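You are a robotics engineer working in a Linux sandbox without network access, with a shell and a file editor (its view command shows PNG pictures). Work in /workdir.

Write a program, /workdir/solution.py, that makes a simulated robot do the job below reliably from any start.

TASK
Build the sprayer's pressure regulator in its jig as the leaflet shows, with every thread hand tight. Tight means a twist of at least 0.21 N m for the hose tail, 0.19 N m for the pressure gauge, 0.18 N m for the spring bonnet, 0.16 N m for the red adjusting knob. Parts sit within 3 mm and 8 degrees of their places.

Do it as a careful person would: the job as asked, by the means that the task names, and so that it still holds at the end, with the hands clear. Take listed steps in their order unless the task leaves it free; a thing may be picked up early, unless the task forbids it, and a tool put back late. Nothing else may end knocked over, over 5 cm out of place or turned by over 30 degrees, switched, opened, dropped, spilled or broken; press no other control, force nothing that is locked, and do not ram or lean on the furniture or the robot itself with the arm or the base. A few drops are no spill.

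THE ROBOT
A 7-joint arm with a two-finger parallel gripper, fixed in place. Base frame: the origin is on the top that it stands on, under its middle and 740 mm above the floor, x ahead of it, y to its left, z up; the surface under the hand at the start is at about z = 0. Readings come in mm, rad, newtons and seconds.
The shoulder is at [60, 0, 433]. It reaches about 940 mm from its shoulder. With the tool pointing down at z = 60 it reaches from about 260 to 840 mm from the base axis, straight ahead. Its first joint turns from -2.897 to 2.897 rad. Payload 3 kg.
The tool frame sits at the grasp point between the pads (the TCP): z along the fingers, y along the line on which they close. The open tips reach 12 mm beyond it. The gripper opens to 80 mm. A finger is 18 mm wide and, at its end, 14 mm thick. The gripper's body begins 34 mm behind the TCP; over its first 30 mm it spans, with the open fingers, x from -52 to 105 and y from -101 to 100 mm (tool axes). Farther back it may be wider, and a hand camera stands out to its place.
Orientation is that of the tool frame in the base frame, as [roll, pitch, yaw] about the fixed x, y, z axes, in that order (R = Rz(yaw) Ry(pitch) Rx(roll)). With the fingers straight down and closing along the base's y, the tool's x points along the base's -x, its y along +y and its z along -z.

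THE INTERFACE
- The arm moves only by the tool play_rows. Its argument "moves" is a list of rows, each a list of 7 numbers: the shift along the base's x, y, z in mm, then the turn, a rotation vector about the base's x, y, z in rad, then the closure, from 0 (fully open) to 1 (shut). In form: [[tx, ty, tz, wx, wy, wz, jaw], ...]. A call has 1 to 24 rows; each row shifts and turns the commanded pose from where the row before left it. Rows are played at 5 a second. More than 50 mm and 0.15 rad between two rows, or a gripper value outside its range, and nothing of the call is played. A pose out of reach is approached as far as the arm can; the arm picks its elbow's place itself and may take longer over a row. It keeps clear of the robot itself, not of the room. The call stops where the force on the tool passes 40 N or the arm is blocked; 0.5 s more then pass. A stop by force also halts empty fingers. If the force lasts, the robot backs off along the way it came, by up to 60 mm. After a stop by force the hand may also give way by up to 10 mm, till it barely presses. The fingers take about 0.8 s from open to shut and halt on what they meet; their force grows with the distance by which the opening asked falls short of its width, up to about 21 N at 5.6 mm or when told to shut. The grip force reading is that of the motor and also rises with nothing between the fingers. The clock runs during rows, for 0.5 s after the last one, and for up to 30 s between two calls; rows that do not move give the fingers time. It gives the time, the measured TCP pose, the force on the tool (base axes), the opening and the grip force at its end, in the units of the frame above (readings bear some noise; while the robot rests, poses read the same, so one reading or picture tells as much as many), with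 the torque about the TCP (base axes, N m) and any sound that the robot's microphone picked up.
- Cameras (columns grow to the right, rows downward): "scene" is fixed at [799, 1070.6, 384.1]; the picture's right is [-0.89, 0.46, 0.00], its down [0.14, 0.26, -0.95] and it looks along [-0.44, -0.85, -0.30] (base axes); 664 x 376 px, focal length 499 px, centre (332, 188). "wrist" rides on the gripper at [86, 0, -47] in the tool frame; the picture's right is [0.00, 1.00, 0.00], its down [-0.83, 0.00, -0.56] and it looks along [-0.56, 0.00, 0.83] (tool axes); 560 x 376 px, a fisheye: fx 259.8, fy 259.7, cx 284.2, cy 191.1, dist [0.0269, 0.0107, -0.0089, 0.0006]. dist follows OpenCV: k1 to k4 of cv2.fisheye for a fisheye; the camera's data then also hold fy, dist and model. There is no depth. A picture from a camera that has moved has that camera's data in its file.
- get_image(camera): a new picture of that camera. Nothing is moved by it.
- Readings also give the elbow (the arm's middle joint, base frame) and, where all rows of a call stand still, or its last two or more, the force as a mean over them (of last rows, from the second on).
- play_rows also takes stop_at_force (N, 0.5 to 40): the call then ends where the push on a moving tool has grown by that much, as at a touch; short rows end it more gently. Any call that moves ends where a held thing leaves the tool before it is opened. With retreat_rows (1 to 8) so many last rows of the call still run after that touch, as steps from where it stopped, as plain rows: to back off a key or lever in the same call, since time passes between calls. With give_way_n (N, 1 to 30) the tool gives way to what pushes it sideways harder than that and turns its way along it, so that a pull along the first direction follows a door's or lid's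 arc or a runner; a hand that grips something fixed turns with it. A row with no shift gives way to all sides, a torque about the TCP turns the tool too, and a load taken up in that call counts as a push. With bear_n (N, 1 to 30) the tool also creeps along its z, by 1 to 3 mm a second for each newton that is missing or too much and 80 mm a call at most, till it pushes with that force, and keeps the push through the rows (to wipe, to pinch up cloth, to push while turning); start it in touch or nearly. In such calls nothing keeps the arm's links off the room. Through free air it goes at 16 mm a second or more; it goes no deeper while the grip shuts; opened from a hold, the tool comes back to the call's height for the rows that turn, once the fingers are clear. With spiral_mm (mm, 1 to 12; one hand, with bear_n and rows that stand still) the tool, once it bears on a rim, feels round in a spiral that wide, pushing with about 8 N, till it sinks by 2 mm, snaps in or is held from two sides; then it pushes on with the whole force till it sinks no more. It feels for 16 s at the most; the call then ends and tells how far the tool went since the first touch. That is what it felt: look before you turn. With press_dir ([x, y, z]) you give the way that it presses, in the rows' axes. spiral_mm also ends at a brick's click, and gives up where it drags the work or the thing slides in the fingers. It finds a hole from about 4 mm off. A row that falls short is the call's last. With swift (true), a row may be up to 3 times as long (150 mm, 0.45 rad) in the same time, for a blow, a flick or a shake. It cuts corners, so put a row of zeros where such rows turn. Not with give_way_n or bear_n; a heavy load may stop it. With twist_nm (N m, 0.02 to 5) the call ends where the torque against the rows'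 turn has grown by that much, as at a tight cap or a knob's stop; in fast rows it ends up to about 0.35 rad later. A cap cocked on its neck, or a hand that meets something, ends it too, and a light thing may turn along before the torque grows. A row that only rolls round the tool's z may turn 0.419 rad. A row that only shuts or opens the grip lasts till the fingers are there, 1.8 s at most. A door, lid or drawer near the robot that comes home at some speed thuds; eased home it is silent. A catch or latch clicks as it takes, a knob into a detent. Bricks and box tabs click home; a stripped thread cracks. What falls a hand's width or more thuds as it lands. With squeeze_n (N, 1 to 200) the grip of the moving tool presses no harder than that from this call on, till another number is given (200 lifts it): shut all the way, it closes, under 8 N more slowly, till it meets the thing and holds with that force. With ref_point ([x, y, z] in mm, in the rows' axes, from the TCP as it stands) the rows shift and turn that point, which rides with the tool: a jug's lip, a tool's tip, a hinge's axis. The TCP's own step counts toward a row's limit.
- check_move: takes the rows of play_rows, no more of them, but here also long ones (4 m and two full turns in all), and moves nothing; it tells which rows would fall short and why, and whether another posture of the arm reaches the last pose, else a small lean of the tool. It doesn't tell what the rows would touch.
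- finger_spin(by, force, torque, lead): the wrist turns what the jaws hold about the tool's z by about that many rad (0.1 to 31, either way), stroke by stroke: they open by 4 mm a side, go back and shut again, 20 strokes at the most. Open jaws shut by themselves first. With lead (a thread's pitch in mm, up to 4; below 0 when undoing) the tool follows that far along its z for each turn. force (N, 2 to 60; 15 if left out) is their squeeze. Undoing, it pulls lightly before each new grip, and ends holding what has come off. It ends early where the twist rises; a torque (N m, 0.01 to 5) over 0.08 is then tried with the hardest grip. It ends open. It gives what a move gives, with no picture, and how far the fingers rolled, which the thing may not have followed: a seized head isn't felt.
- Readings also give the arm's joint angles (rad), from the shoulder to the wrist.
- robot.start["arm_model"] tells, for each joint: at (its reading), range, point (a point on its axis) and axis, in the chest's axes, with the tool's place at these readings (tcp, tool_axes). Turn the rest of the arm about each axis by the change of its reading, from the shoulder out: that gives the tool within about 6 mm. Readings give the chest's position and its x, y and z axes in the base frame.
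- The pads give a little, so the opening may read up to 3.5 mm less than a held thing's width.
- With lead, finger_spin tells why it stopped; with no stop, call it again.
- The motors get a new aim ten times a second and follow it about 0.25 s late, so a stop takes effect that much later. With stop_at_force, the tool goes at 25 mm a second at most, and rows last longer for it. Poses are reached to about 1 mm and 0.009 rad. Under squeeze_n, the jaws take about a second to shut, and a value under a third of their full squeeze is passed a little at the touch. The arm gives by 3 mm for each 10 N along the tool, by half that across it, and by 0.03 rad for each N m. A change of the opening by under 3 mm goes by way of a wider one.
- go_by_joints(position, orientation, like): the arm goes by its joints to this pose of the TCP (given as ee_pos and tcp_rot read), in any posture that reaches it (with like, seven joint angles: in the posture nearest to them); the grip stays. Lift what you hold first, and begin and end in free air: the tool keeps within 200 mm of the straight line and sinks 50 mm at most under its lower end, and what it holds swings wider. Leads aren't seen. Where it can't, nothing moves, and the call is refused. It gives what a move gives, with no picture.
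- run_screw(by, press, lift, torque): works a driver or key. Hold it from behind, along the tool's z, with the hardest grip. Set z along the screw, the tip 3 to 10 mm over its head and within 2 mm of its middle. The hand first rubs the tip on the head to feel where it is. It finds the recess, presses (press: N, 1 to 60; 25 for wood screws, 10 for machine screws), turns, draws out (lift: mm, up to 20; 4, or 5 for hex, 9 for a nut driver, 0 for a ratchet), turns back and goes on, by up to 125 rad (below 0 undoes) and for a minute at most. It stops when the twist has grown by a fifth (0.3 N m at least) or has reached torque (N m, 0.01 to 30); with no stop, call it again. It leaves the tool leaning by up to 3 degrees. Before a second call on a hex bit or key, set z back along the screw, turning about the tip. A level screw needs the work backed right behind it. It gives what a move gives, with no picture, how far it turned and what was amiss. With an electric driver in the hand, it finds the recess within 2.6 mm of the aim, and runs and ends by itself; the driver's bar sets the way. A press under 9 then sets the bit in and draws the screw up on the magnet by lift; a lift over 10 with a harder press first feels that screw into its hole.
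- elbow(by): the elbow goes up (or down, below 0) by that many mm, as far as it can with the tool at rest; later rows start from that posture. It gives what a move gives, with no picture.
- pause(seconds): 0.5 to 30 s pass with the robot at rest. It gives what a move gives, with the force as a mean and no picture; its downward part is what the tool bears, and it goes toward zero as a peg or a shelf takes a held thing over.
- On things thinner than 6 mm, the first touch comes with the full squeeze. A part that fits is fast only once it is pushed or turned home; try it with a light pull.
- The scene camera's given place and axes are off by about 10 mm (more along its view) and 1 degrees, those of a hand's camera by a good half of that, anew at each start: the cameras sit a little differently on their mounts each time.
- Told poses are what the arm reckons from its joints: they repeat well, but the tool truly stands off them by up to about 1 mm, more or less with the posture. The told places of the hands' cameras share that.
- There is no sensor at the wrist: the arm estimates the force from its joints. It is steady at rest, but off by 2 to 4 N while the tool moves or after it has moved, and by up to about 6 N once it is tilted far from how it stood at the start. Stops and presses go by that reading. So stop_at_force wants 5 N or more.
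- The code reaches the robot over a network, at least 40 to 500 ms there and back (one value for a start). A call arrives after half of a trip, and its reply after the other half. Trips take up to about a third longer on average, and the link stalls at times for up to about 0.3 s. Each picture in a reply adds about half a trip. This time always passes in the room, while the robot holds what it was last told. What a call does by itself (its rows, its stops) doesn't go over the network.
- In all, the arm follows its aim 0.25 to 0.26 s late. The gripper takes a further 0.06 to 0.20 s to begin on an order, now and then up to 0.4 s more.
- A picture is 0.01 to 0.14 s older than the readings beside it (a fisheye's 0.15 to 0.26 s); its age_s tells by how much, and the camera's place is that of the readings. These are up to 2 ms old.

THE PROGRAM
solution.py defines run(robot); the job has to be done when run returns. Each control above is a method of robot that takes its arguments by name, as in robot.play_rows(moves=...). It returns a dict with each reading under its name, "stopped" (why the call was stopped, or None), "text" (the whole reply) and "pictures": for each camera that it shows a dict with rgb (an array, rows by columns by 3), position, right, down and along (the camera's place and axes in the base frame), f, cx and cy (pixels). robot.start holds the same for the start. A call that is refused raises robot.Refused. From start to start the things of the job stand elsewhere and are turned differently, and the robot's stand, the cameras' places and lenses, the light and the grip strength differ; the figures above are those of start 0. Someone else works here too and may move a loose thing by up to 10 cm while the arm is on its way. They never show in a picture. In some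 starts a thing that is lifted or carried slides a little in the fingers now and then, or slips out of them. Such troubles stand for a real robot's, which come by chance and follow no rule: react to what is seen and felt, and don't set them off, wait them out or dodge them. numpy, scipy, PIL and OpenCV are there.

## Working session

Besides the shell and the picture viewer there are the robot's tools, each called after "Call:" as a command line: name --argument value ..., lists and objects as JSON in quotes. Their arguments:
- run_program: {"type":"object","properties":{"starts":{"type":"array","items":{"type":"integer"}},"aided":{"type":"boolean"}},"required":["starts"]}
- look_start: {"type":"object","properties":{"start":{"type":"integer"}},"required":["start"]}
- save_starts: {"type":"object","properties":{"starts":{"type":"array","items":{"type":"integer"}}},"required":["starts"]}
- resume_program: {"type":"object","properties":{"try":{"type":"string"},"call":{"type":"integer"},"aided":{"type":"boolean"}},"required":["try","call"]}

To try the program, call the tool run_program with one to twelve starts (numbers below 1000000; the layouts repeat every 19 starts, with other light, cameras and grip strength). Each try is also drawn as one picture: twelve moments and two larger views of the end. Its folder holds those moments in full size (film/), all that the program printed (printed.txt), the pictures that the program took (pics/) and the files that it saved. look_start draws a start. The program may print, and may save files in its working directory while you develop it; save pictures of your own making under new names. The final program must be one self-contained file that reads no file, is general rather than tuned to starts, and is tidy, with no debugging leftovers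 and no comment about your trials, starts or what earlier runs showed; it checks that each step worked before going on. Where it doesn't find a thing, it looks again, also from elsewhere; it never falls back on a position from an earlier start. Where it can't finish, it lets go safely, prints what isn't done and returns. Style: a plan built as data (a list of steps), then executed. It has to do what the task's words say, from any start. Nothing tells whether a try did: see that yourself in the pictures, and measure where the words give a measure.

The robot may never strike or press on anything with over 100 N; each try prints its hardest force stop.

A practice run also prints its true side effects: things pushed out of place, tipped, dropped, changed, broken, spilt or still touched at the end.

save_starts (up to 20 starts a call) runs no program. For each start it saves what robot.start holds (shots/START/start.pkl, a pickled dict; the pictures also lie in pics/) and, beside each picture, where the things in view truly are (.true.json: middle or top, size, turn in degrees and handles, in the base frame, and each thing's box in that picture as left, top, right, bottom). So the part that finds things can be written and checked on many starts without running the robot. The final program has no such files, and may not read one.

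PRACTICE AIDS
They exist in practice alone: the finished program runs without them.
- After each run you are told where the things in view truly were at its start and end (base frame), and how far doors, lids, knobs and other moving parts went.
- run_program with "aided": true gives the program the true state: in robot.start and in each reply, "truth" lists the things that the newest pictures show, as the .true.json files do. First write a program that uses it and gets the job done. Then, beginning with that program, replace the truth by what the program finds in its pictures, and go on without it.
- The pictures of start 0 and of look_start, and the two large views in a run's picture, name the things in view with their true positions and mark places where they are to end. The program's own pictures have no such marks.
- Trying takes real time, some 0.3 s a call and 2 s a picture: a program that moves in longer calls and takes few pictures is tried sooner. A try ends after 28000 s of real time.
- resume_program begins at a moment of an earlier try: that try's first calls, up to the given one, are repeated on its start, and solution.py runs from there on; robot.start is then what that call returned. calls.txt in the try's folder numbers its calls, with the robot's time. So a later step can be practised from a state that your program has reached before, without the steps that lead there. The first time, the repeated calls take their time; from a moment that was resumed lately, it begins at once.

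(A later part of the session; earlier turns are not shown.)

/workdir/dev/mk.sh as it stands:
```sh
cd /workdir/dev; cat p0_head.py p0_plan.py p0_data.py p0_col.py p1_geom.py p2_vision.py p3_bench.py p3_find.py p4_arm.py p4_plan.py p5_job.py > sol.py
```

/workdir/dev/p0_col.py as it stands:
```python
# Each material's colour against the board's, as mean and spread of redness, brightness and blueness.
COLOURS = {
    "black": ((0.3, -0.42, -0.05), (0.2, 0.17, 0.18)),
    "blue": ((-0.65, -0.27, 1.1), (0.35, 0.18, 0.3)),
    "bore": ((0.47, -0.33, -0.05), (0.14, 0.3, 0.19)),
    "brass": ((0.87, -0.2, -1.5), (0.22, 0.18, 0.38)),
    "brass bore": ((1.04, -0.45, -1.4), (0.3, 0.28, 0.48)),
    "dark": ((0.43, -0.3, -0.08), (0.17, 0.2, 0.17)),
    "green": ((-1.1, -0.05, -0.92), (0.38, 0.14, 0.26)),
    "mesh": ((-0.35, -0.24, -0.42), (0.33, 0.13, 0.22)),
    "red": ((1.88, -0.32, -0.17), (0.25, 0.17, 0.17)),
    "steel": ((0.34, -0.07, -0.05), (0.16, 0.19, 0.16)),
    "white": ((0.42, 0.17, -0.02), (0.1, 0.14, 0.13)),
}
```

View /tmp/a.png

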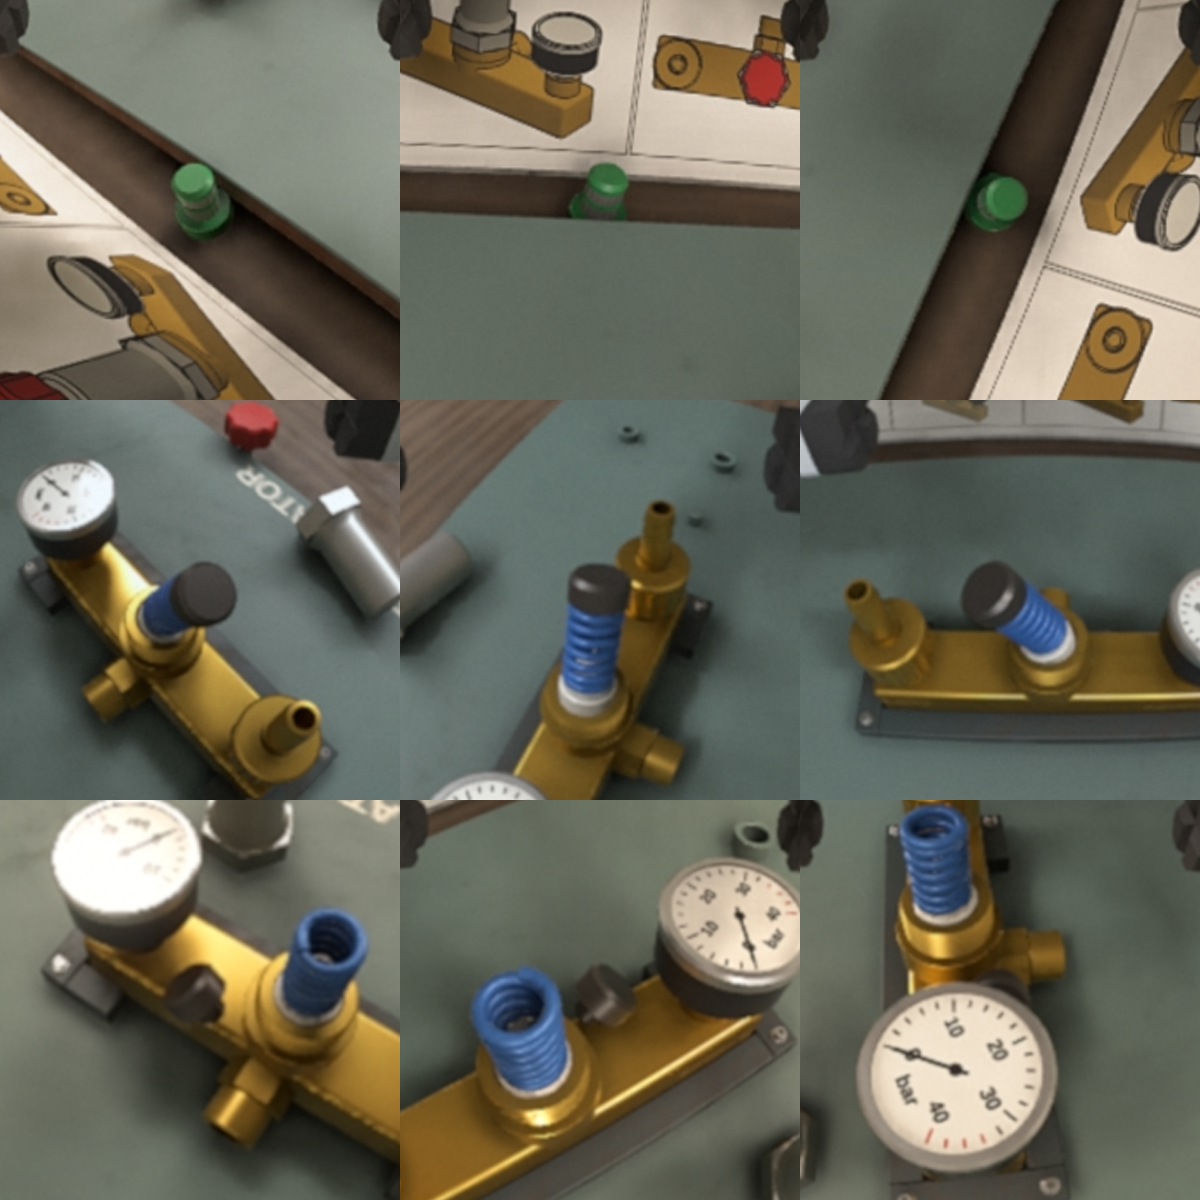

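```bash
cd /workdir/dev; sh mk.sh; python lint.py; wc sol.py; cat p0_head.py p0_plan.py
```

```text
unused def run 1597
 1606  9683 82043 sol.py
"""Builds the sprayer's pressure regulator in its jig, in the order of the leaflet.

The wrist camera surveys the bench and calibrates itself. Every part is found by
fitting its turned outline to the pictures, taken with a grip that clears its
neighbours, set upright if it has fallen, put in its place, tightened and checked.
Lengths are in mm and angles in rad.
"""
from contextlib import suppress
from dataclasses import dataclass, field, replace
from functools import lru_cache, partial
from itertools import combinations, islice, product

import cv2
import numpy as np
from scipy import ndimage
from scipy.optimize import least_squares
from scipy.sparse.csgraph import dijkstra
from scipy.spatial import ConvexHull
from scipy.spatial.transform import Rotation as Rot

GAUGE, STRAINER, TAIL = "pressure gauge", "green outlet strainer", "hose tail"
RING, POPPET, SPRING = "steel seat ring", "white valve poppet", "blue valve spring"
BUTTON, BONNET, KNOB = "spring button", "spring bonnet", "red adjusting knob"

# The body's ports in the board's frame.
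OUTLET, CHAMBER, GAUGE_PORT = (-62, -10), (0, -10), (62, -10)


@dataclass(frozen=True)
class Step:
    part: str
    port: tuple
    rests: float  # the height of the part's foot once it is set in
    early: float = 0  # how much higher it may be let go
    into: str = ""  # the part that guides it, if not the port
    tight: float = 0  # the height of its foot once it is screwed home
    twist: float = 0  # the least twist asked for, in N m


PLAN = [
    Step(GAUGE, GAUGE_PORT, rests=48, tight=43, twist=0.19),
    Step(STRAINER, OUTLET, rests=42, early=6),
    Step(TAIL, OUTLET, rests=53, tight=48, twist=0.21),
    Step(RING, CHAMBER, rests=44, early=16.5),
    Step(POPPET, CHAMBER, rests=49, early=4),
    Step(SPRING, CHAMBER, rests=65, early=4, into=POPPET),
    Step(BUTTON, CHAMBER, rests=88, early=3, into=SPRING),
    Step(BONNET, CHAMBER, rests=58, tight=52, twist=0.18),
    Step(KNOB, CHAMBER, rests=114.5, into=BONNET, tight=105, twist=0.16),
]
THREAD_PITCH = 1.5
# How much more twist than is asked each run of turns goes for; it falls, as weak fingers may slip before.
TWIST_RESERVES = (0.1, 0.1, 0.08, 0.06, 0.04, 0.03, 0.02)
```

```bash
cd /workdir/dev; cat p0_data.py | cut -c1-220; cat p4_plan.py
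```

```text
# The parts as turned outlines: (radius, height, material of the stretch that ends there).
OUTLINES = {
    BONNET: [(0, 10, ""), (11, 10, "bore"), (11, 0, "bore"), (19, 0, "steel"), (19, 12, "steel"),
             (14.5, 12, "steel"), (14.5, 64, "steel"), (12.6, 66, "steel"), (5.2, 66, "steel"),
             (5.2, 52, "bore"), (0, 52, "bore")],
    GAUGE: [(0, 0, ""), (6, 0, "brass"), (6, 12, "brass"), (7.5, 12, "brass"), (7.5, 19.5, "brass"),
            (20, 19.5, "black"), (20, 35.3, "black"), (21, 35.3, "steel"), (21, 39.3, "steel"),
            (18.3, 39.3, "steel"), (0, 39.3, "white")],
    KNOB: [(0, 0, ""), (4.8, 0, "steel"), (4.8, 21, "steel"), (17.2, 21, "red"), (17.2, 35, "red"),
           (15.5, 37, "red"), (0, 37, "red")],
    TAIL: [(0, 15, ""), (10.3, 15, "brass bore"), (10.3, 0, "brass bore"), (15.3, 0, "brass"),
           (15.3, 18.8, "brass"), (6, 23, "brass"), (5.2, 48, "brass"), (3.5, 48, "brass"),
           (3.5, 40, "brass bore"), (0, 40, "brass bore")],
    SPRING: [(5.5, 29.3, ""), (5.5, 0, "blue"), (8.6, 0, "blue"), (8.6, 29.3, "blue"), (5.5, 29.3, "blue")],
    STRAINER: [(0, 0, ""), (5.6, 0, "mesh"), (5.6, 16, "mesh"), (8.8, 16, "green"), (8.8, 23, "green"),
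               (4.6, 23, "green"), (0, 23, "black")],
    POPPET: [(0, 0, ""), (3.4, 0, "white"), (3.4, 6, "white"), (9.8, 7.6, "white"), (9.8, 15.7, "white"),
             (4.8, 15.7, "white"), (4.8, 28.7, "white"), (3.6, 30, "white"), (0, 30, "white")],
    RING: [(4, 11, ""), (4, 1, "bore"), (5.2, 0, "steel"), (9.1, 0, "steel"), (9.8, 0.7, "steel"),
           (9.8, 11.3, "steel"), (9.1, 12, "steel"), (5.2, 12, "steel"), (4, 11, "bore")],
    BUTTON: [(0, 0, ""), (4.5, 0, "dark"), (4.5, 7, "dark"), (9.3, 7, "dark"), (9.3, 14.8, "dark"),
             (8.2, 16, "dark"), (0, 16, "dark")],
}

# Where each part can be held, the best place first: (from height, to height, width, best height of the TCP).
GRIP_BANDS = {
    BONNET: [(14, 64, 29, 52)],
    GAUGE: [(20, 39, 42, 32)],
    KNOB: [(21, 36, 35, 31)],
    TAIL: [(0, 19, 31, 20), (25, 48, 12, 42)],
    SPRING: [(0, 29, 17.5, 27)],
    STRAINER: [(16, 23, 18, 26)],
    POPPET: [(17, 29, 9.8, 30), (8, 16, 20, 20)],
    RING: [(0, 12, 20, 18)],
    BUTTON: [(7, 16, 19, 18)],
}
# The tilt from which a part with a wide foot rights itself.
SELF_RIGHTING = {BONNET: 0.3, TAIL: 0.4, RING: 0.6}
# The parts that are the same either way up.
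REVERSIBLE = (RING, SPRING)
# The parts that can be taken for each other from afar.
DOUBLES = {RING: BUTTON, BUTTON: RING}

# The fixed things in the board's frame.
PORTS = {
    OUTLET: [(10.2, 42, ""), (10.2, 58, "brass"), (6.2, 58, "brass"), (6.2, 42, "brass bore")],
    CHAMBER: [(16.5, 42, ""), (16.5, 52, "brass"), (14, 52, "brass"), (14, 64, "brass"), (10.1, 64, "brass"),
              (10.1, 42, "brass bore")],
    GAUGE_PORT: [(10.5, 42, ""), (10.5, 51, "brass"), (6.6, 51, "brass"), (6.6, 42, "brass bore")],
}
BOARD = ((-320, -150, -20), (320, 150, 14))
JIG = [((-88, -38, 0), (88, -25, 26)), ((-88, -38, 0), (-56, 18, 27)), ((56, -38, 0), (88, 18, 27))]
LETTERING = ((-72, -146, 0), (72, -120, 15))
BODY = [((-75, -25, 0), (75, 5, 42)), ((-10, 0, 0), (10, 30, 40))]
PORT_TOPS = [((x - r, y - r, 0), (x + r, y + r, top)) for (x, y), r, top in
             [(OUTLET, 10, 58), (CHAMBER, 14, 64), (GAUGE_PORT, 10, 51)]]
HOLDERS = [((x - r, y - r, 0), (x + r, y + r, top)) for x, y, r, top in
           [(-215, 60, 10, 24), (-215, -10, 10, 25), (-215, -80, 8, 24), (-150, -10, 6, 25), (150, 55, 10, 25),
            (222, -5, 9, 32)]]

# The robot: its stand in the base frame, its hand in the tool frame.
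SHOULDER = np.array([60, 0, 433])
STAND = [((-210, -138, 68), (152, 213, 100)), ((-90, -85, 0), (135, 85, 330)), ((-200, 135, 0), (-110, 225, 900))]
HAND = [((-24, -103, -105), (24, 103, -34)), ((-53, -19, -85), (-24, 19, -34)), ((24, -7, -95), (70, 7, -60)),
        ((68, -19, -85), (115, 19, -39))]
WRIST = [((-47, -92, -140), (47, 47, -90)), ((-48, -48, -260), (48, 48, -140))]
CAMERA_MOUNT = np.array([86, 0, -48.6])
FINGER = [(9.5, 0, 14.5, -10, 12), (10.5, 6, 21, -20, -10), (11, 8, 28, -34, -20)]  # half depth, y from, to, z from, to
PAD_FRONT, PAD_TIP, PAD_THICKNESS = 9.0, 9.3, 9.4

# How far a guessed pose may be off: spreads of the three shifts and the three turns.
STANDING = (3, 3, 0.3, 1e-4, 1e-4, 1e-4)
RESTING = (3, 3, 0.3, 1e-4, 1e-4, 0.25)
FALLEN = (3, 3, 2, 0.25, 0.25, 0.25)
SEATED = (1.5, 1.5, 3, 0.06, 0.06, 1e-4)
ASKEW = (3, 3, 3, 0.1, 0.1, 1e-4)
# The ratings from which a sighting is believed, and from which it is worth a closer look.
SURE = {GAUGE: 0.33, BONNET: 0.36, KNOB: 0.33, SPRING: 0.42, STRAINER: 0.52, TAIL: 0.5, POPPET: 0.43, RING: 0.48,
        BUTTON: 0.48}
LIKELY = {name: 0.68 * rating for name, rating in SURE.items()}
SURE_IN_PORT = {**SURE, TAIL: 0.33, RING: 0.27}

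HOVER = 45
MOST_SETBACKS, MOST_ROUNDS = 10, 100



# ---------------------------------------------------------------- planning

@lru_cache(maxsize=None)
def hand_cloud(narrowest, widest, coarse=False):
    """Points on the hand while its fingers go between two openings, and the room that each needs."""
    fingers = [(np.minimum(a[0], b[0]), np.maximum(a[1], b[1]))
               for a, b in zip(finger_boxes(narrowest), finger_boxes(widest + 3))]
    groups = [(fingers[:2], 3.5, 0.6), (fingers[2:], 5, 1.3), (HAND, 9, 2.5), (WRIST, 20, 5)]
    clouds = [(box_skin(*box, 999 if coarse else pitch), room) for boxes, pitch, room in groups for box in boxes]
    return np.concatenate([cloud for cloud, _ in clouds]), np.concatenate([[room] * len(c) for c, room in clouds])


@dataclass(eq=False)
class Grip:
    tool: Pose  # in the part's frame
    width: float
    opening: float
    play: float = 0  # how much narrower the part may turn out


@dataclass
class Transfer:
    part: str
    grip: Grip
    start: Pose
    goal: Pose
    step: Step = None  # set where the goal is the part's place in the regulator


class Planner:
    """Chooses grips, places and ways that keep the hand clear of everything on the bench."""

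    def __init__(self, bench, kinematics):
        self.bench, self.kinematics = bench, kinematics
        self.setbacks, self.chance = 0, np.random.default_rng(0)

    def shake(self, count=None):
        """Costs of chance that grow with the setbacks, so that other choices get a turn."""
        return 0.4 * np.clip(self.setbacks - 1, 0, 3) * self.chance.random(count)

    def arm_room(self, joints, without=()):
        """How far the wrist's and the forearm's housings are from the things on the bench."""
        _, points, axes = self.kinematics.forward(joints)
        centres = np.array([points[5], points[5] + 50 * axes[5], points[5] - 50 * axes[5], points[3:5].mean(0)])
        return self.bench.distance(centres, without, 90).min() - 62

    def viewpoint(self, point, yaw, pitch, distance):
        """A free pose of the tool that points at the point, as near to the wish as can be, or None."""
        across = np.cross(UP, heading(bearing(point - SHOULDER)))
        options = product((0, 0.3, -0.3, 0.6, -0.6, 0.9, -0.9), (0, 0.25, -0.25, 0.5, -0.5), (0, 35, 80, 140))
        for turn, lean, back in sorted(options, key=lambda o: abs(o[0]) + 1.3 * abs(o[1]) + o[2] / 80):
            rot = rotm(lean * across) @ rotm((yaw + turn) * UP) @ rotm([0, pitch, 0]) @ TOOL_DOWN
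            tool = Pose(point - rot[:, 2] * (distance + back), rot)
            if self.bench.distance(tool(hand_cloud(80, 80)[0])).min() > 18 and self.reaches(tool):
                return tool
        return None

    def reaches(self, tool, without=()):
        joints = self.kinematics.posture(tool)
        return joints is not None and self.arm_room(joints, without) > 0

    def waypoints(self, start, goal):
        """The two postures, followed by others over which a way between them may lead."""
        ends, home = [start, goal, (start + goal) / 2], self.kinematics.posture(self.home())
        raised = [self.kinematics.raised(joints, height) for height in (35, 70, 120, 190) for joints in ends]
        homes = [np.r_[home[:6], joints[6]] for joints in ends]
        upright = [np.r_[joints[0], home[1:6], joints[6]] for joints in ends]
        return np.array([start, goal, *raised, *homes, *upright, *(np.add(raised[3:6], homes) / 2)])

    def routes(self, start, goal, cloud, without):
        """Yields clear ways between two postures as lists of postures, the roomy and short ones first."""
        def survey(joints):
            points = self.kinematics.forward(joints)[0](cloud)
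            return points, min(self.bench.distance(points, without).min(), self.arm_room(joints, without) + 15)

        @lru_cache(maxsize=None)
        def clear(a, b, margin):
            way = map(survey, np.linspace(nodes[a], nodes[b], int(spans[a, b]) + 3)[1:])
            return all(room >= min(margin, *(spare - 1 + 0.1 * np.abs(points - end).max() for end, spare in ends))
                       for points, room in way)

        nodes, ends = self.waypoints(start, goal), [survey(start), survey(goal)]
        spans = np.abs(nodes - nodes[:, None]) @ [30, 30, 20, 25, 12, 12, 6]
        for margin in (15, 7):
            lengths = spans + 10
            while (onward := dijkstra(lengths.T, indices=1, return_predecessors=True)[1])[0] >= 0:
                legs = [(0, onward[0])]
                while legs[-1][1] != 1:
                    legs.append((legs[-1][1], onward[legs[-1][1]]))
                blocked = next((leg for leg in legs if not clear(*leg, margin)), None)
                if not blocked:
                    yield [nodes[b] for _, b in legs]
                lengths[blocked or legs[0]] = np.inf

    def home(self):
        spot = self.bench.board([0, -60, 260])
        return Pose(spot, rotm(bearing(spot) * UP) @ TOOL_DOWN)

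    def grips(self, name, tilt):
        """Yields the grips on a part of this tilt that close level, each with a cost."""
        shape, upright = self.bench.shapes[name], tilt < 0.01
        for rank, (low, high, width, best) in enumerate(GRIP_BANDS[name]):
            band = np.outer(np.arange(low + 0.25, high, 0.5), UP)
            points, room = hand_cloud(width + 2, width + 2)
            for lean, side in product(np.radians(np.arange(-52, 53, 4)), (0,) if upright else (0, np.pi)):
                rot = rotm([0, lean - tilt, 0]) @ rotm(side * UP) @ TOOL_DOWN
                for rise, depth in product((0, 2, -2, 4, -4, 7, -7, -11, -16, -22), (0, 3.5, 7, 10)):
                    if depth and abs(rot[2, 2]) > 0.9:
                        continue
                    tool = Pose((best + rise) * UP - depth * rot[:, 2], rot)
                    overlap = 0.5 * (box_distance(tool.local(band), (-8.5, -1, -10), (8.5, 1, 11.5)) < 0).sum()
                    if overlap >= 4.5 and (shape.distance(tool(points)) > room).all():
                        cost = rank + 0.1 * max(0, min(12, high - low) - overlap) + 0.04 * depth
                        cost += 0.06 * abs(rise) * upright + 0.3 * (upright and lean != 0) + 0.1 * abs(lean)
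                        yield cost, Grip(tool, width, width + 12)
                        yield cost + 0.5, Grip(tool, width, width + 6)

    def rough_grips(self, name, tilt):
        """Yields grips that close across the part at any angle; they do for carrying it to a better place."""
        shape = self.bench.shapes[name]
        for yaw, lean in product(YAWS, (0, 0.2, -0.2, 0.4, -0.4)):
            rot = rotm([0, -tilt, 0]) @ rotm(yaw * UP) @ rotm([0, lean, 0]) @ TOOL_DOWN
            rim = shape.rim @ rot
            ends = np.array([rim[:, 1].min(), rim[:, 1].max()])
            touches = np.array([rim[np.abs(rim[:, 1] - end) < 1].mean(0) for end in ends])
            width, skew = round(np.ptp(ends)), np.arccos(unit(touches[1] - touches[0])[1])
            points, room = hand_cloud(width + 3, width + 3)
            for shift in grid((0, 4, -4), [0], (0, -3.5, -7)) if skew < 0.6 and width < 72 else ():
                middle = touches.mean(0) + shift
                tool = Pose(rot @ middle, rot)
                on_pads = (box_distance(touches - middle, (-8, -40, -10), (8, 40, 11)) < 0).all()
                if on_pads and (shape.distance(tool(points)) > room).all():
                    yield 2 * skew + 0.06 * np.abs(shift).sum(), Grip(tool, width, width + 8, play=0.4 * width)

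    def strain(self, pose, grip, without, limit):
        """The cost of bringing the hand down to a part's pose; infinite where it passes the limit."""
        tool, cost = pose @ grip.tool, 0
        for coarse, height in ((True, 0), (False, 0), (False, 15), (False, 30), (False, HOVER)):
            points, room = hand_cloud(grip.width, grip.opening, coarse)
            ease = (self.bench.distance(tool(points) + height * UP, without) / room).min()
            cost = max(cost, 0.3 * max(0, 3.5 - ease) ** 2)
            if ease < 1 or cost >= limit:
                return np.inf
        above = self.kinematics.posture(tool.moved(HOVER * UP))
        below = None if above is None else self.kinematics.solve(tool, above)
        return np.inf if below is None or self.arm_room(below, without) < 0 else cost

    def easiest(self, extras, poses, grip, without, limit):
        """Of the poses, each with its extra cost, the cheapest within the limit: (cost, pose or None)."""
        best = None
        for i in np.argsort(extras, kind="stable"):
            if extras[i] > limit - 0.05:
                break
            cost = extras[i] + self.strain(poses[i], grip, without, limit - extras[i] - 0.05)
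            limit, best = (cost, poses[i]) if cost < limit else (limit, best)
        return limit, best

    def transfer(self, name, pose, goals, without, rough=False):
        """The easiest transfer of a part from its pose to one of the (cost, pose) goals, or None."""
        without, shape = [name, *without], self.bench.shapes[name]
        tilt, yaws = (pose.tilt, [bearing(pose.axis)]) if pose.lies else (round(pose.tilt / np.pi) * np.pi, YAWS)
        count, options = len(yaws), []
        costs, poses = zip(*[(0, shape.centred(pose(shape.middle), tilt, yaw)) for yaw in yaws], *goals)
        costs, ups = costs + self.shake(len(costs)), np.array([option.rot[2] for option in poses])
        for cost, grip in (self.rough_grips if rough else self.grips)(name, tilt):
            extras = costs + 0.8 * np.arccos(np.clip(-ups @ grip.tool.axis, -1, 1)) ** 2
            first, last = extras[:count], extras[count:]
            cost += self.shake() + first.min() + last.min()
            options.append((cost, grip, first - first.min(), last - last.min()))
        best, least = None, 12
        for cost, grip, first, last in sorted(options, key=lambda option: option[0]):
            taking, start = self.easiest(first, poses[:count], grip, without, least - cost)
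            placing, goal = self.easiest(last, poses[count:], grip, without, least - cost - taking)
            if start and goal:
                best, least = Transfer(name, grip, start, goal), cost + taking + placing - 0.05
        return best

    def free_spots(self, name):
        """A few roomy places on the board within easy reach."""
        bench = self.bench
        local = grid(np.arange(-280, 281, 20), np.arange(-110, 91, 20), [BOARD[1][2]])
        spots = bench.board(local)
        rooms = [bench.part_distance(spots, [name], 110), *(box_distance(local, *box) + 10 for box in JIG + BODY),
                 *(2.2 * box_distance(local, *holder) for holder in HOLDERS)]
        away = np.linalg.norm(spots - bench.centre(name), axis=1)
        score = np.minimum(np.min(rooms, axis=0), 110) - 0.04 * away - 40 * (away < 60)
        score -= 0.8 * np.maximum(np.abs(np.linalg.norm(spots - SHOULDER * [1, 1, 0], axis=1) - 490) - 100, 0)
        for _ in range(4):
            spot = spots[score.argmax()]
            score[np.linalg.norm(spots - spot, axis=1) < 80] = -999
            yield spot

    def to_seat(self, step, pose, without=()):
        seat = self.bench.seat(step)
        goals = [(0.04 * early, Pose(seat + early * UP, rotm(yaw * UP)))
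                 for early in {0, step.early} for yaw in YAWS + bearing(seat)]
        transfer = self.transfer(step.part, pose, goals, without)
        return transfer and replace(transfer, step=step)

    def to_feet(self, name, pose, without=()):
        shape, tilts = self.bench.shapes[name], {SELF_RIGHTING.get(name, 0) * k for k in (0, 0.5, 1)}
        goals = [(0.2 * rank + 2 * tilt, shape.laid(spot, tilt, yaw))
                 for rank, spot in enumerate(self.free_spots(name)) for tilt in tilts for yaw in YAWS[::2]]
        return self.transfer(name, pose, goals, without)

    def to_side(self, name, pose, without=()):
        """Lays the part down with its top pointing away from the robot, where the hand can lean over it."""
        shape, goals = self.bench.shapes[name], []
        hand = [rotm([0, lean, 0]) @ rotm(side * UP) @ TOOL_DOWN for lean, side in ((0.3, np.pi), (0.6, 0))]
        for rank, spot in enumerate(self.free_spots(name)):
            for yaw in YAWS[::2]:
                start = Pose(spot + 22 * UP, rotm(yaw * UP))
                cost = sum(self.strain(start, Grip(Pose(rot=rot), 20, 60), [name], 2) for rot in hand)
                cost = min(cost, 2) + 0.2 * rank
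                goals += [(cost + abs(tilt - 1.57), shape.laid(spot, tilt, yaw)) for tilt in (1.1, 1.57, 1.75, 1.95)]
        return self.transfer(name, pose, goals, without)

    def to_room(self, name, pose, without=()):
        """Carries the part, as it lies, out of a tight spot."""
        goals = [(0.2 * rank, self.bench.shapes[name].laid(spot, pose.tilt, yaw))
                 for rank, spot in enumerate(self.free_spots(name)) for yaw in YAWS[::2]]
        return self.transfer(name, pose, goals, without, rough=True)

    def spin_grip(self, step, without=()):
        """The pose from which the hand can turn the set part all the way round, or None."""
        _, _, width, height = GRIP_BANDS[step.part][0]
        seat, (points, room) = self.bench.seat(step), hand_cloud(width + 20, width + 20)
        tool = Pose(seat + height * UP, rotm((bearing(seat) + 1.5) * UP) @ TOOL_DOWN)
        lowest = tool.moved((step.tight - step.rests) * UP)
        fixed = [step.part, *without, *self.bench.fitted]
        clear = all((self.bench.part_distance(lowest.turned(yaw * UP, seat)(points), fixed) > room).all()
                    for yaw in YAWS)
        return tool if clear else None

    def advance(self, step, without):
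        """A transfer that brings the step's part to its place or nearer to upright, or None."""
        name, pose = step.part, self.bench.parts[step.part]
        if step.twist and not self.spin_grip(step, without):
            return None
        poses = [pose, self.bench.shapes[name].reversed(pose)] if name in REVERSIBLE and pose.tilt > 1.3 else [pose]
        seat, feet, side = partial(self.to_seat, step), partial(self.to_feet, name), partial(self.to_side, name)
        ways = [seat, feet] if pose.tilt < 0.15 else [feet, seat, side] if name in SELF_RIGHTING else [seat, side]
        ways.append(partial(self.to_room, name))
        return next(filter(None, (way(option, without) for way in ways for option in poses)), None)

    def next_transfer(self, step):
        """What to move next for this step: its part, or else a loose part that is in the way."""
        bench = self.bench
        sites = np.array([bench.centre(step.part), bench.seat(step)])
        others = sorted((name for name in bench.loose() if name != step.part),
                        key=lambda name: np.linalg.norm(sites - bench.centre(name), axis=1).min())
        for count in range(min(len(others), 4) + 1):
            transfer = self.advance(step, others[:count])
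            if transfer and not count:
                return transfer
            for name in others[:count][::-1] if transfer else ():
                pose = bench.parts[name]
                aside = (self.to_feet if pose.tilt < 0.15 else self.to_side)(name, pose) or self.to_room(name, pose)
                if aside:
                    return aside
        raise Trouble(f"there is no room to take the {step.part}")
```

```bash
cd /workdir/dev; cat p3_find.py
```

```text
    def centre(self, name):
        return self.parts[name](self.shapes[name].middle)

    def loose(self):
        return [name for name in self.parts if name not in self.fitted]

    def kin(self, name):
        """The part, and its double while that is loose."""
        return [name, *(other for other in self.loose() if other == DOUBLES.get(name))]

    def at_port(self, step):
        return np.linalg.norm(self.board.local(self.centre(step.part))[:2] - step.port) < 20

    def seat(self, step):
        """Where the foot of the step's part is to be set."""
        seat = self.board([*step.port, step.rests])
        if step.into:
            seat[:2] = self.parts[step.into](UP * self.shapes[step.into].height)[:2]
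        return seat

    def likely_places(self, name, views, count):
        """The places on the table and on the board where the views agree best on the part's colours."""
        shape, cell = self.shapes[name], 3
        xs, ys = np.arange(-480, 480, cell), np.arange(-360, 230, cell)
        flat = grid(xs, ys, [0]).reshape(len(xs), -1, 3)
        ground = np.stack([self.board(flat)] * 2)
        ground[1, ..., 2] = np.maximum(self.floor(ground[0]), BOARD[1][2])
        ground[..., 2] += 0.55 * shape.height
        others = [pose(self.shapes[other].rim) for other, pose in self.parts.items() if other not in self.kin(name)]
        total, seen = np.zeros((2, *ground.shape[:3]))
        for view in views:
            free, pixels = ~view.silhouette(others, 1), view.project(ground)
            odds = np.max([view.odds(material) for material in set(shape.materials)], axis=0)
            weight = 1 / (0.5 + ((ground - view.pose.pos) ** 2).sum(-1) / 250 ** 2)
            total += weight * sample(odds * free, pixels)
            seen += weight * sample(view.usable * free, pixels)
        blur = 0.45 * shape.radius / cell
        total, seen = (ndimage.gaussian_filter(layer, (0, blur, blur)) for layer in (total, seen))
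        edge = box_distance(flat[..., :2], BOARD[0][:2], BOARD[1][:2])
        score = np.where(np.stack([edge > -5, edge < 8]) & (seen > 0.2), (total - 0.6) / (seen + 0.3), -9)
        peaks = (score == ndimage.maximum_filter(score, int(2.4 * shape.reach / cell))) & (score > -9)
        return ground[peaks][np.argsort(-score[peaks])[:count]]

    def rate(self, name, pose, views, slack):
        """Fits a part's pose to the views; returns how convincing that is, and the pose."""
        shape, hidden = self.shapes[name], self.screen(name)
        pose, match = fit_edges(shape, pose, views, slack, hidden=hidden)
        evidence, area = colour_match(shape, pose, views, hidden=hidden)
        gap = 0 if slack in (SEATED, ASKEW) else self.distance(pose(shape.skin), self.kin(name)).min()
        return Sighting(match + 0.12 * evidence[0] / (area[0] + 80) - 0.05 * max(0, gap - 2.5, -gap - 1.5), pose)

    def ways_to_lie(self, name):
        return list(product(self.shapes[name].lying_tilts, YAWS[:12 if name in REVERSIBLE else 24:2]))

    def guesses(self, name, place, views):
        """Yields the part standing and fallen about a place, each time shifted to where its colours fit best."""
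        shape = self.shapes[name]
        ticks = np.linspace(-0.55, 0.55, 7) * shape.reach
        shifts = grid(ticks, ticks, [0])
        for level in set(self.floor(place + 1.5 * shifts)):
            for tilt, yaw in [(0, 0), (np.pi, 0), *self.ways_to_lie(name)]:
                pose = shape.laid([*place[:2], level], tilt, yaw)
                sunk = -self.distance(pose(shape.rim[::3]) + shifts[:, None], self.kin(name)).min(1)
                evidence, area = colour_match(shape, pose, views, shifts)
                evidence -= 0.3 * area * np.maximum(sunk - 2, 0)
                yield Sighting(evidence.max(), pose.moved(shifts[evidence.argmax()]))

    def identify(self, name, place, views):
        """The best sighting of the part about a place."""
        views = sorted(views, key=lambda view: (not view.shows(place), np.linalg.norm(view.pose.pos - place)))[:5]
        shape, poses = self.shapes[name], [guess.pose for guess in sorted(self.guesses(name, place, views))]
        standing = [self.rate(name, pose, views, STANDING) for pose in poses if not pose.lies]
        poses = [pose for pose in poses if pose.lies][-12:]
        if name in self.parts and np.linalg.norm(self.centre(name) - place) < 5:
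            poses.append(self.parts[name])
        fallen = max(self.rate(name, pose, views, FALLEN) for pose in poses)
        if fallen.rating > LIKELY[name] and max(standing).rating < SURE[name] + 0.2:
            centre = fallen.pose(shape.middle)
            poses = [fallen.pose, *(shape.centred(centre, *turn) for turn in self.ways_to_lie(name))]
            fallen = max(self.rate(name, pose, views, FALLEN) for pose in poses)
        fallen = self.rate(name, fallen.pose, views, FALLEN)
        options = [(0, fallen), *((0.04, resting) for resting in self.settled(name, fallen.pose, views)),
                   *((0.07 - 0.006 * sighting.pose.tilt, sighting) for sighting in standing),
                   *((0, sighting) for sighting in self.askew(name, place, views))]
        best = max(options, key=lambda option: option[0] + option[1].rating)[1]
        return replace(best, pose=shape.reversed(best.pose)) if name in REVERSIBLE and best.pose.axis[2] < 0 else best

    def settled(self, name, pose, views):
        """Yields sightings in the poses near this one in which the part can lie on a level surface."""
        shape = self.shapes[name]
        centre = pose(shape.middle)
        for tilt in shape.lying_tilts:
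            if abs(tilt - pose.tilt) < 0.3:
                resting = shape.laid([*centre[:2], self.floor(centre)], tilt, bearing(pose.axis))
                yield self.rate(name, resting, views, RESTING)

    def askew(self, name, place, views):
        """Yields sightings of the part as it may have come down on its own seat, if the place is near that."""
        seat = next(self.board([*step.port, step.rests]) for step in PLAN if step.part == name)
        if np.linalg.norm((place - seat)[:2]) < 22:
            upright = Pose(seat + 5 * UP)
            tilted = [Pose(upright.pos, rotm(tilt * heading(yaw))) for tilt in (0.15, 0.35, 0.6) for yaw in YAWS[::2]]
            for pose in (upright, self.shapes[name].reversed(upright), *tilted):
                yield self.rate(name, pose, views, ASKEW)

    def on_seat(self, name, seat, views):
        """The part's sighting upright over its seat, unless another pose clearly fits better."""
        sightings = [self.rate(name, seat.moved(rise * UP), views, SEATED) for rise in (0, 3, 7, 12)]
        upright = max(replace(s, rating=s.rating - 0.006 * abs(s.pose.pos[2] - seat.pos[2])) for s in sightings)
        rival = self.identify(name, seat(self.shapes[name].middle), views)
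        return rival if rival.rating > max(upright.rating + 0.1, SURE[name]) else upright

    def search(self, names, views, count=4):
        """The best sightings of parts that look alike, each at a place of its own."""
        places = [place for name in names for place in self.likely_places(name, views, count)]
        options = [[self.identify(name, place, views) for place in places] for name in names]
        apart = [choice for choice in product(*options)
                 if all(np.linalg.norm(a.pose(6 * UP) - b.pose(6 * UP)) > 15 for a, b in combinations(choice, 2))]
        return dict(zip(names, max(apart, key=lambda choice: sum(s.rating for s in choice), default=())))

    def confirm(self, name, place, views):
        """The part's sighting in close views of a place; where they show its double, the two change places."""
        sightings = {other: self.identify(other, place, views) for other in self.kin(name)}
        seen = max(sightings, key=sightings.get)
        if seen != name and sightings[seen].rating > SURE[seen]:
            self.parts[name], self.parts[seen] = self.parts[seen], sightings[seen].pose
            return Sighting(0, None)
        return sightings[name]

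    def follow_neighbours(self, name, views):
        """Finds those loose parts about this one again that the views no longer show in their places."""
        for other in self.loose():
            centre = self.centre(other)
            showing = [view for view in views if view.shows(centre)]
            if other != name and showing and np.linalg.norm(centre - self.centre(name)) < 230:
                if self.rate(other, self.parts[other], showing, STANDING).rating < LIKELY[other]:
                    found = self.search([other], views, 2).get(other)
                    if found and found.rating > SURE[other] + 0.05:
                        self.parts[other] = found.pose
```

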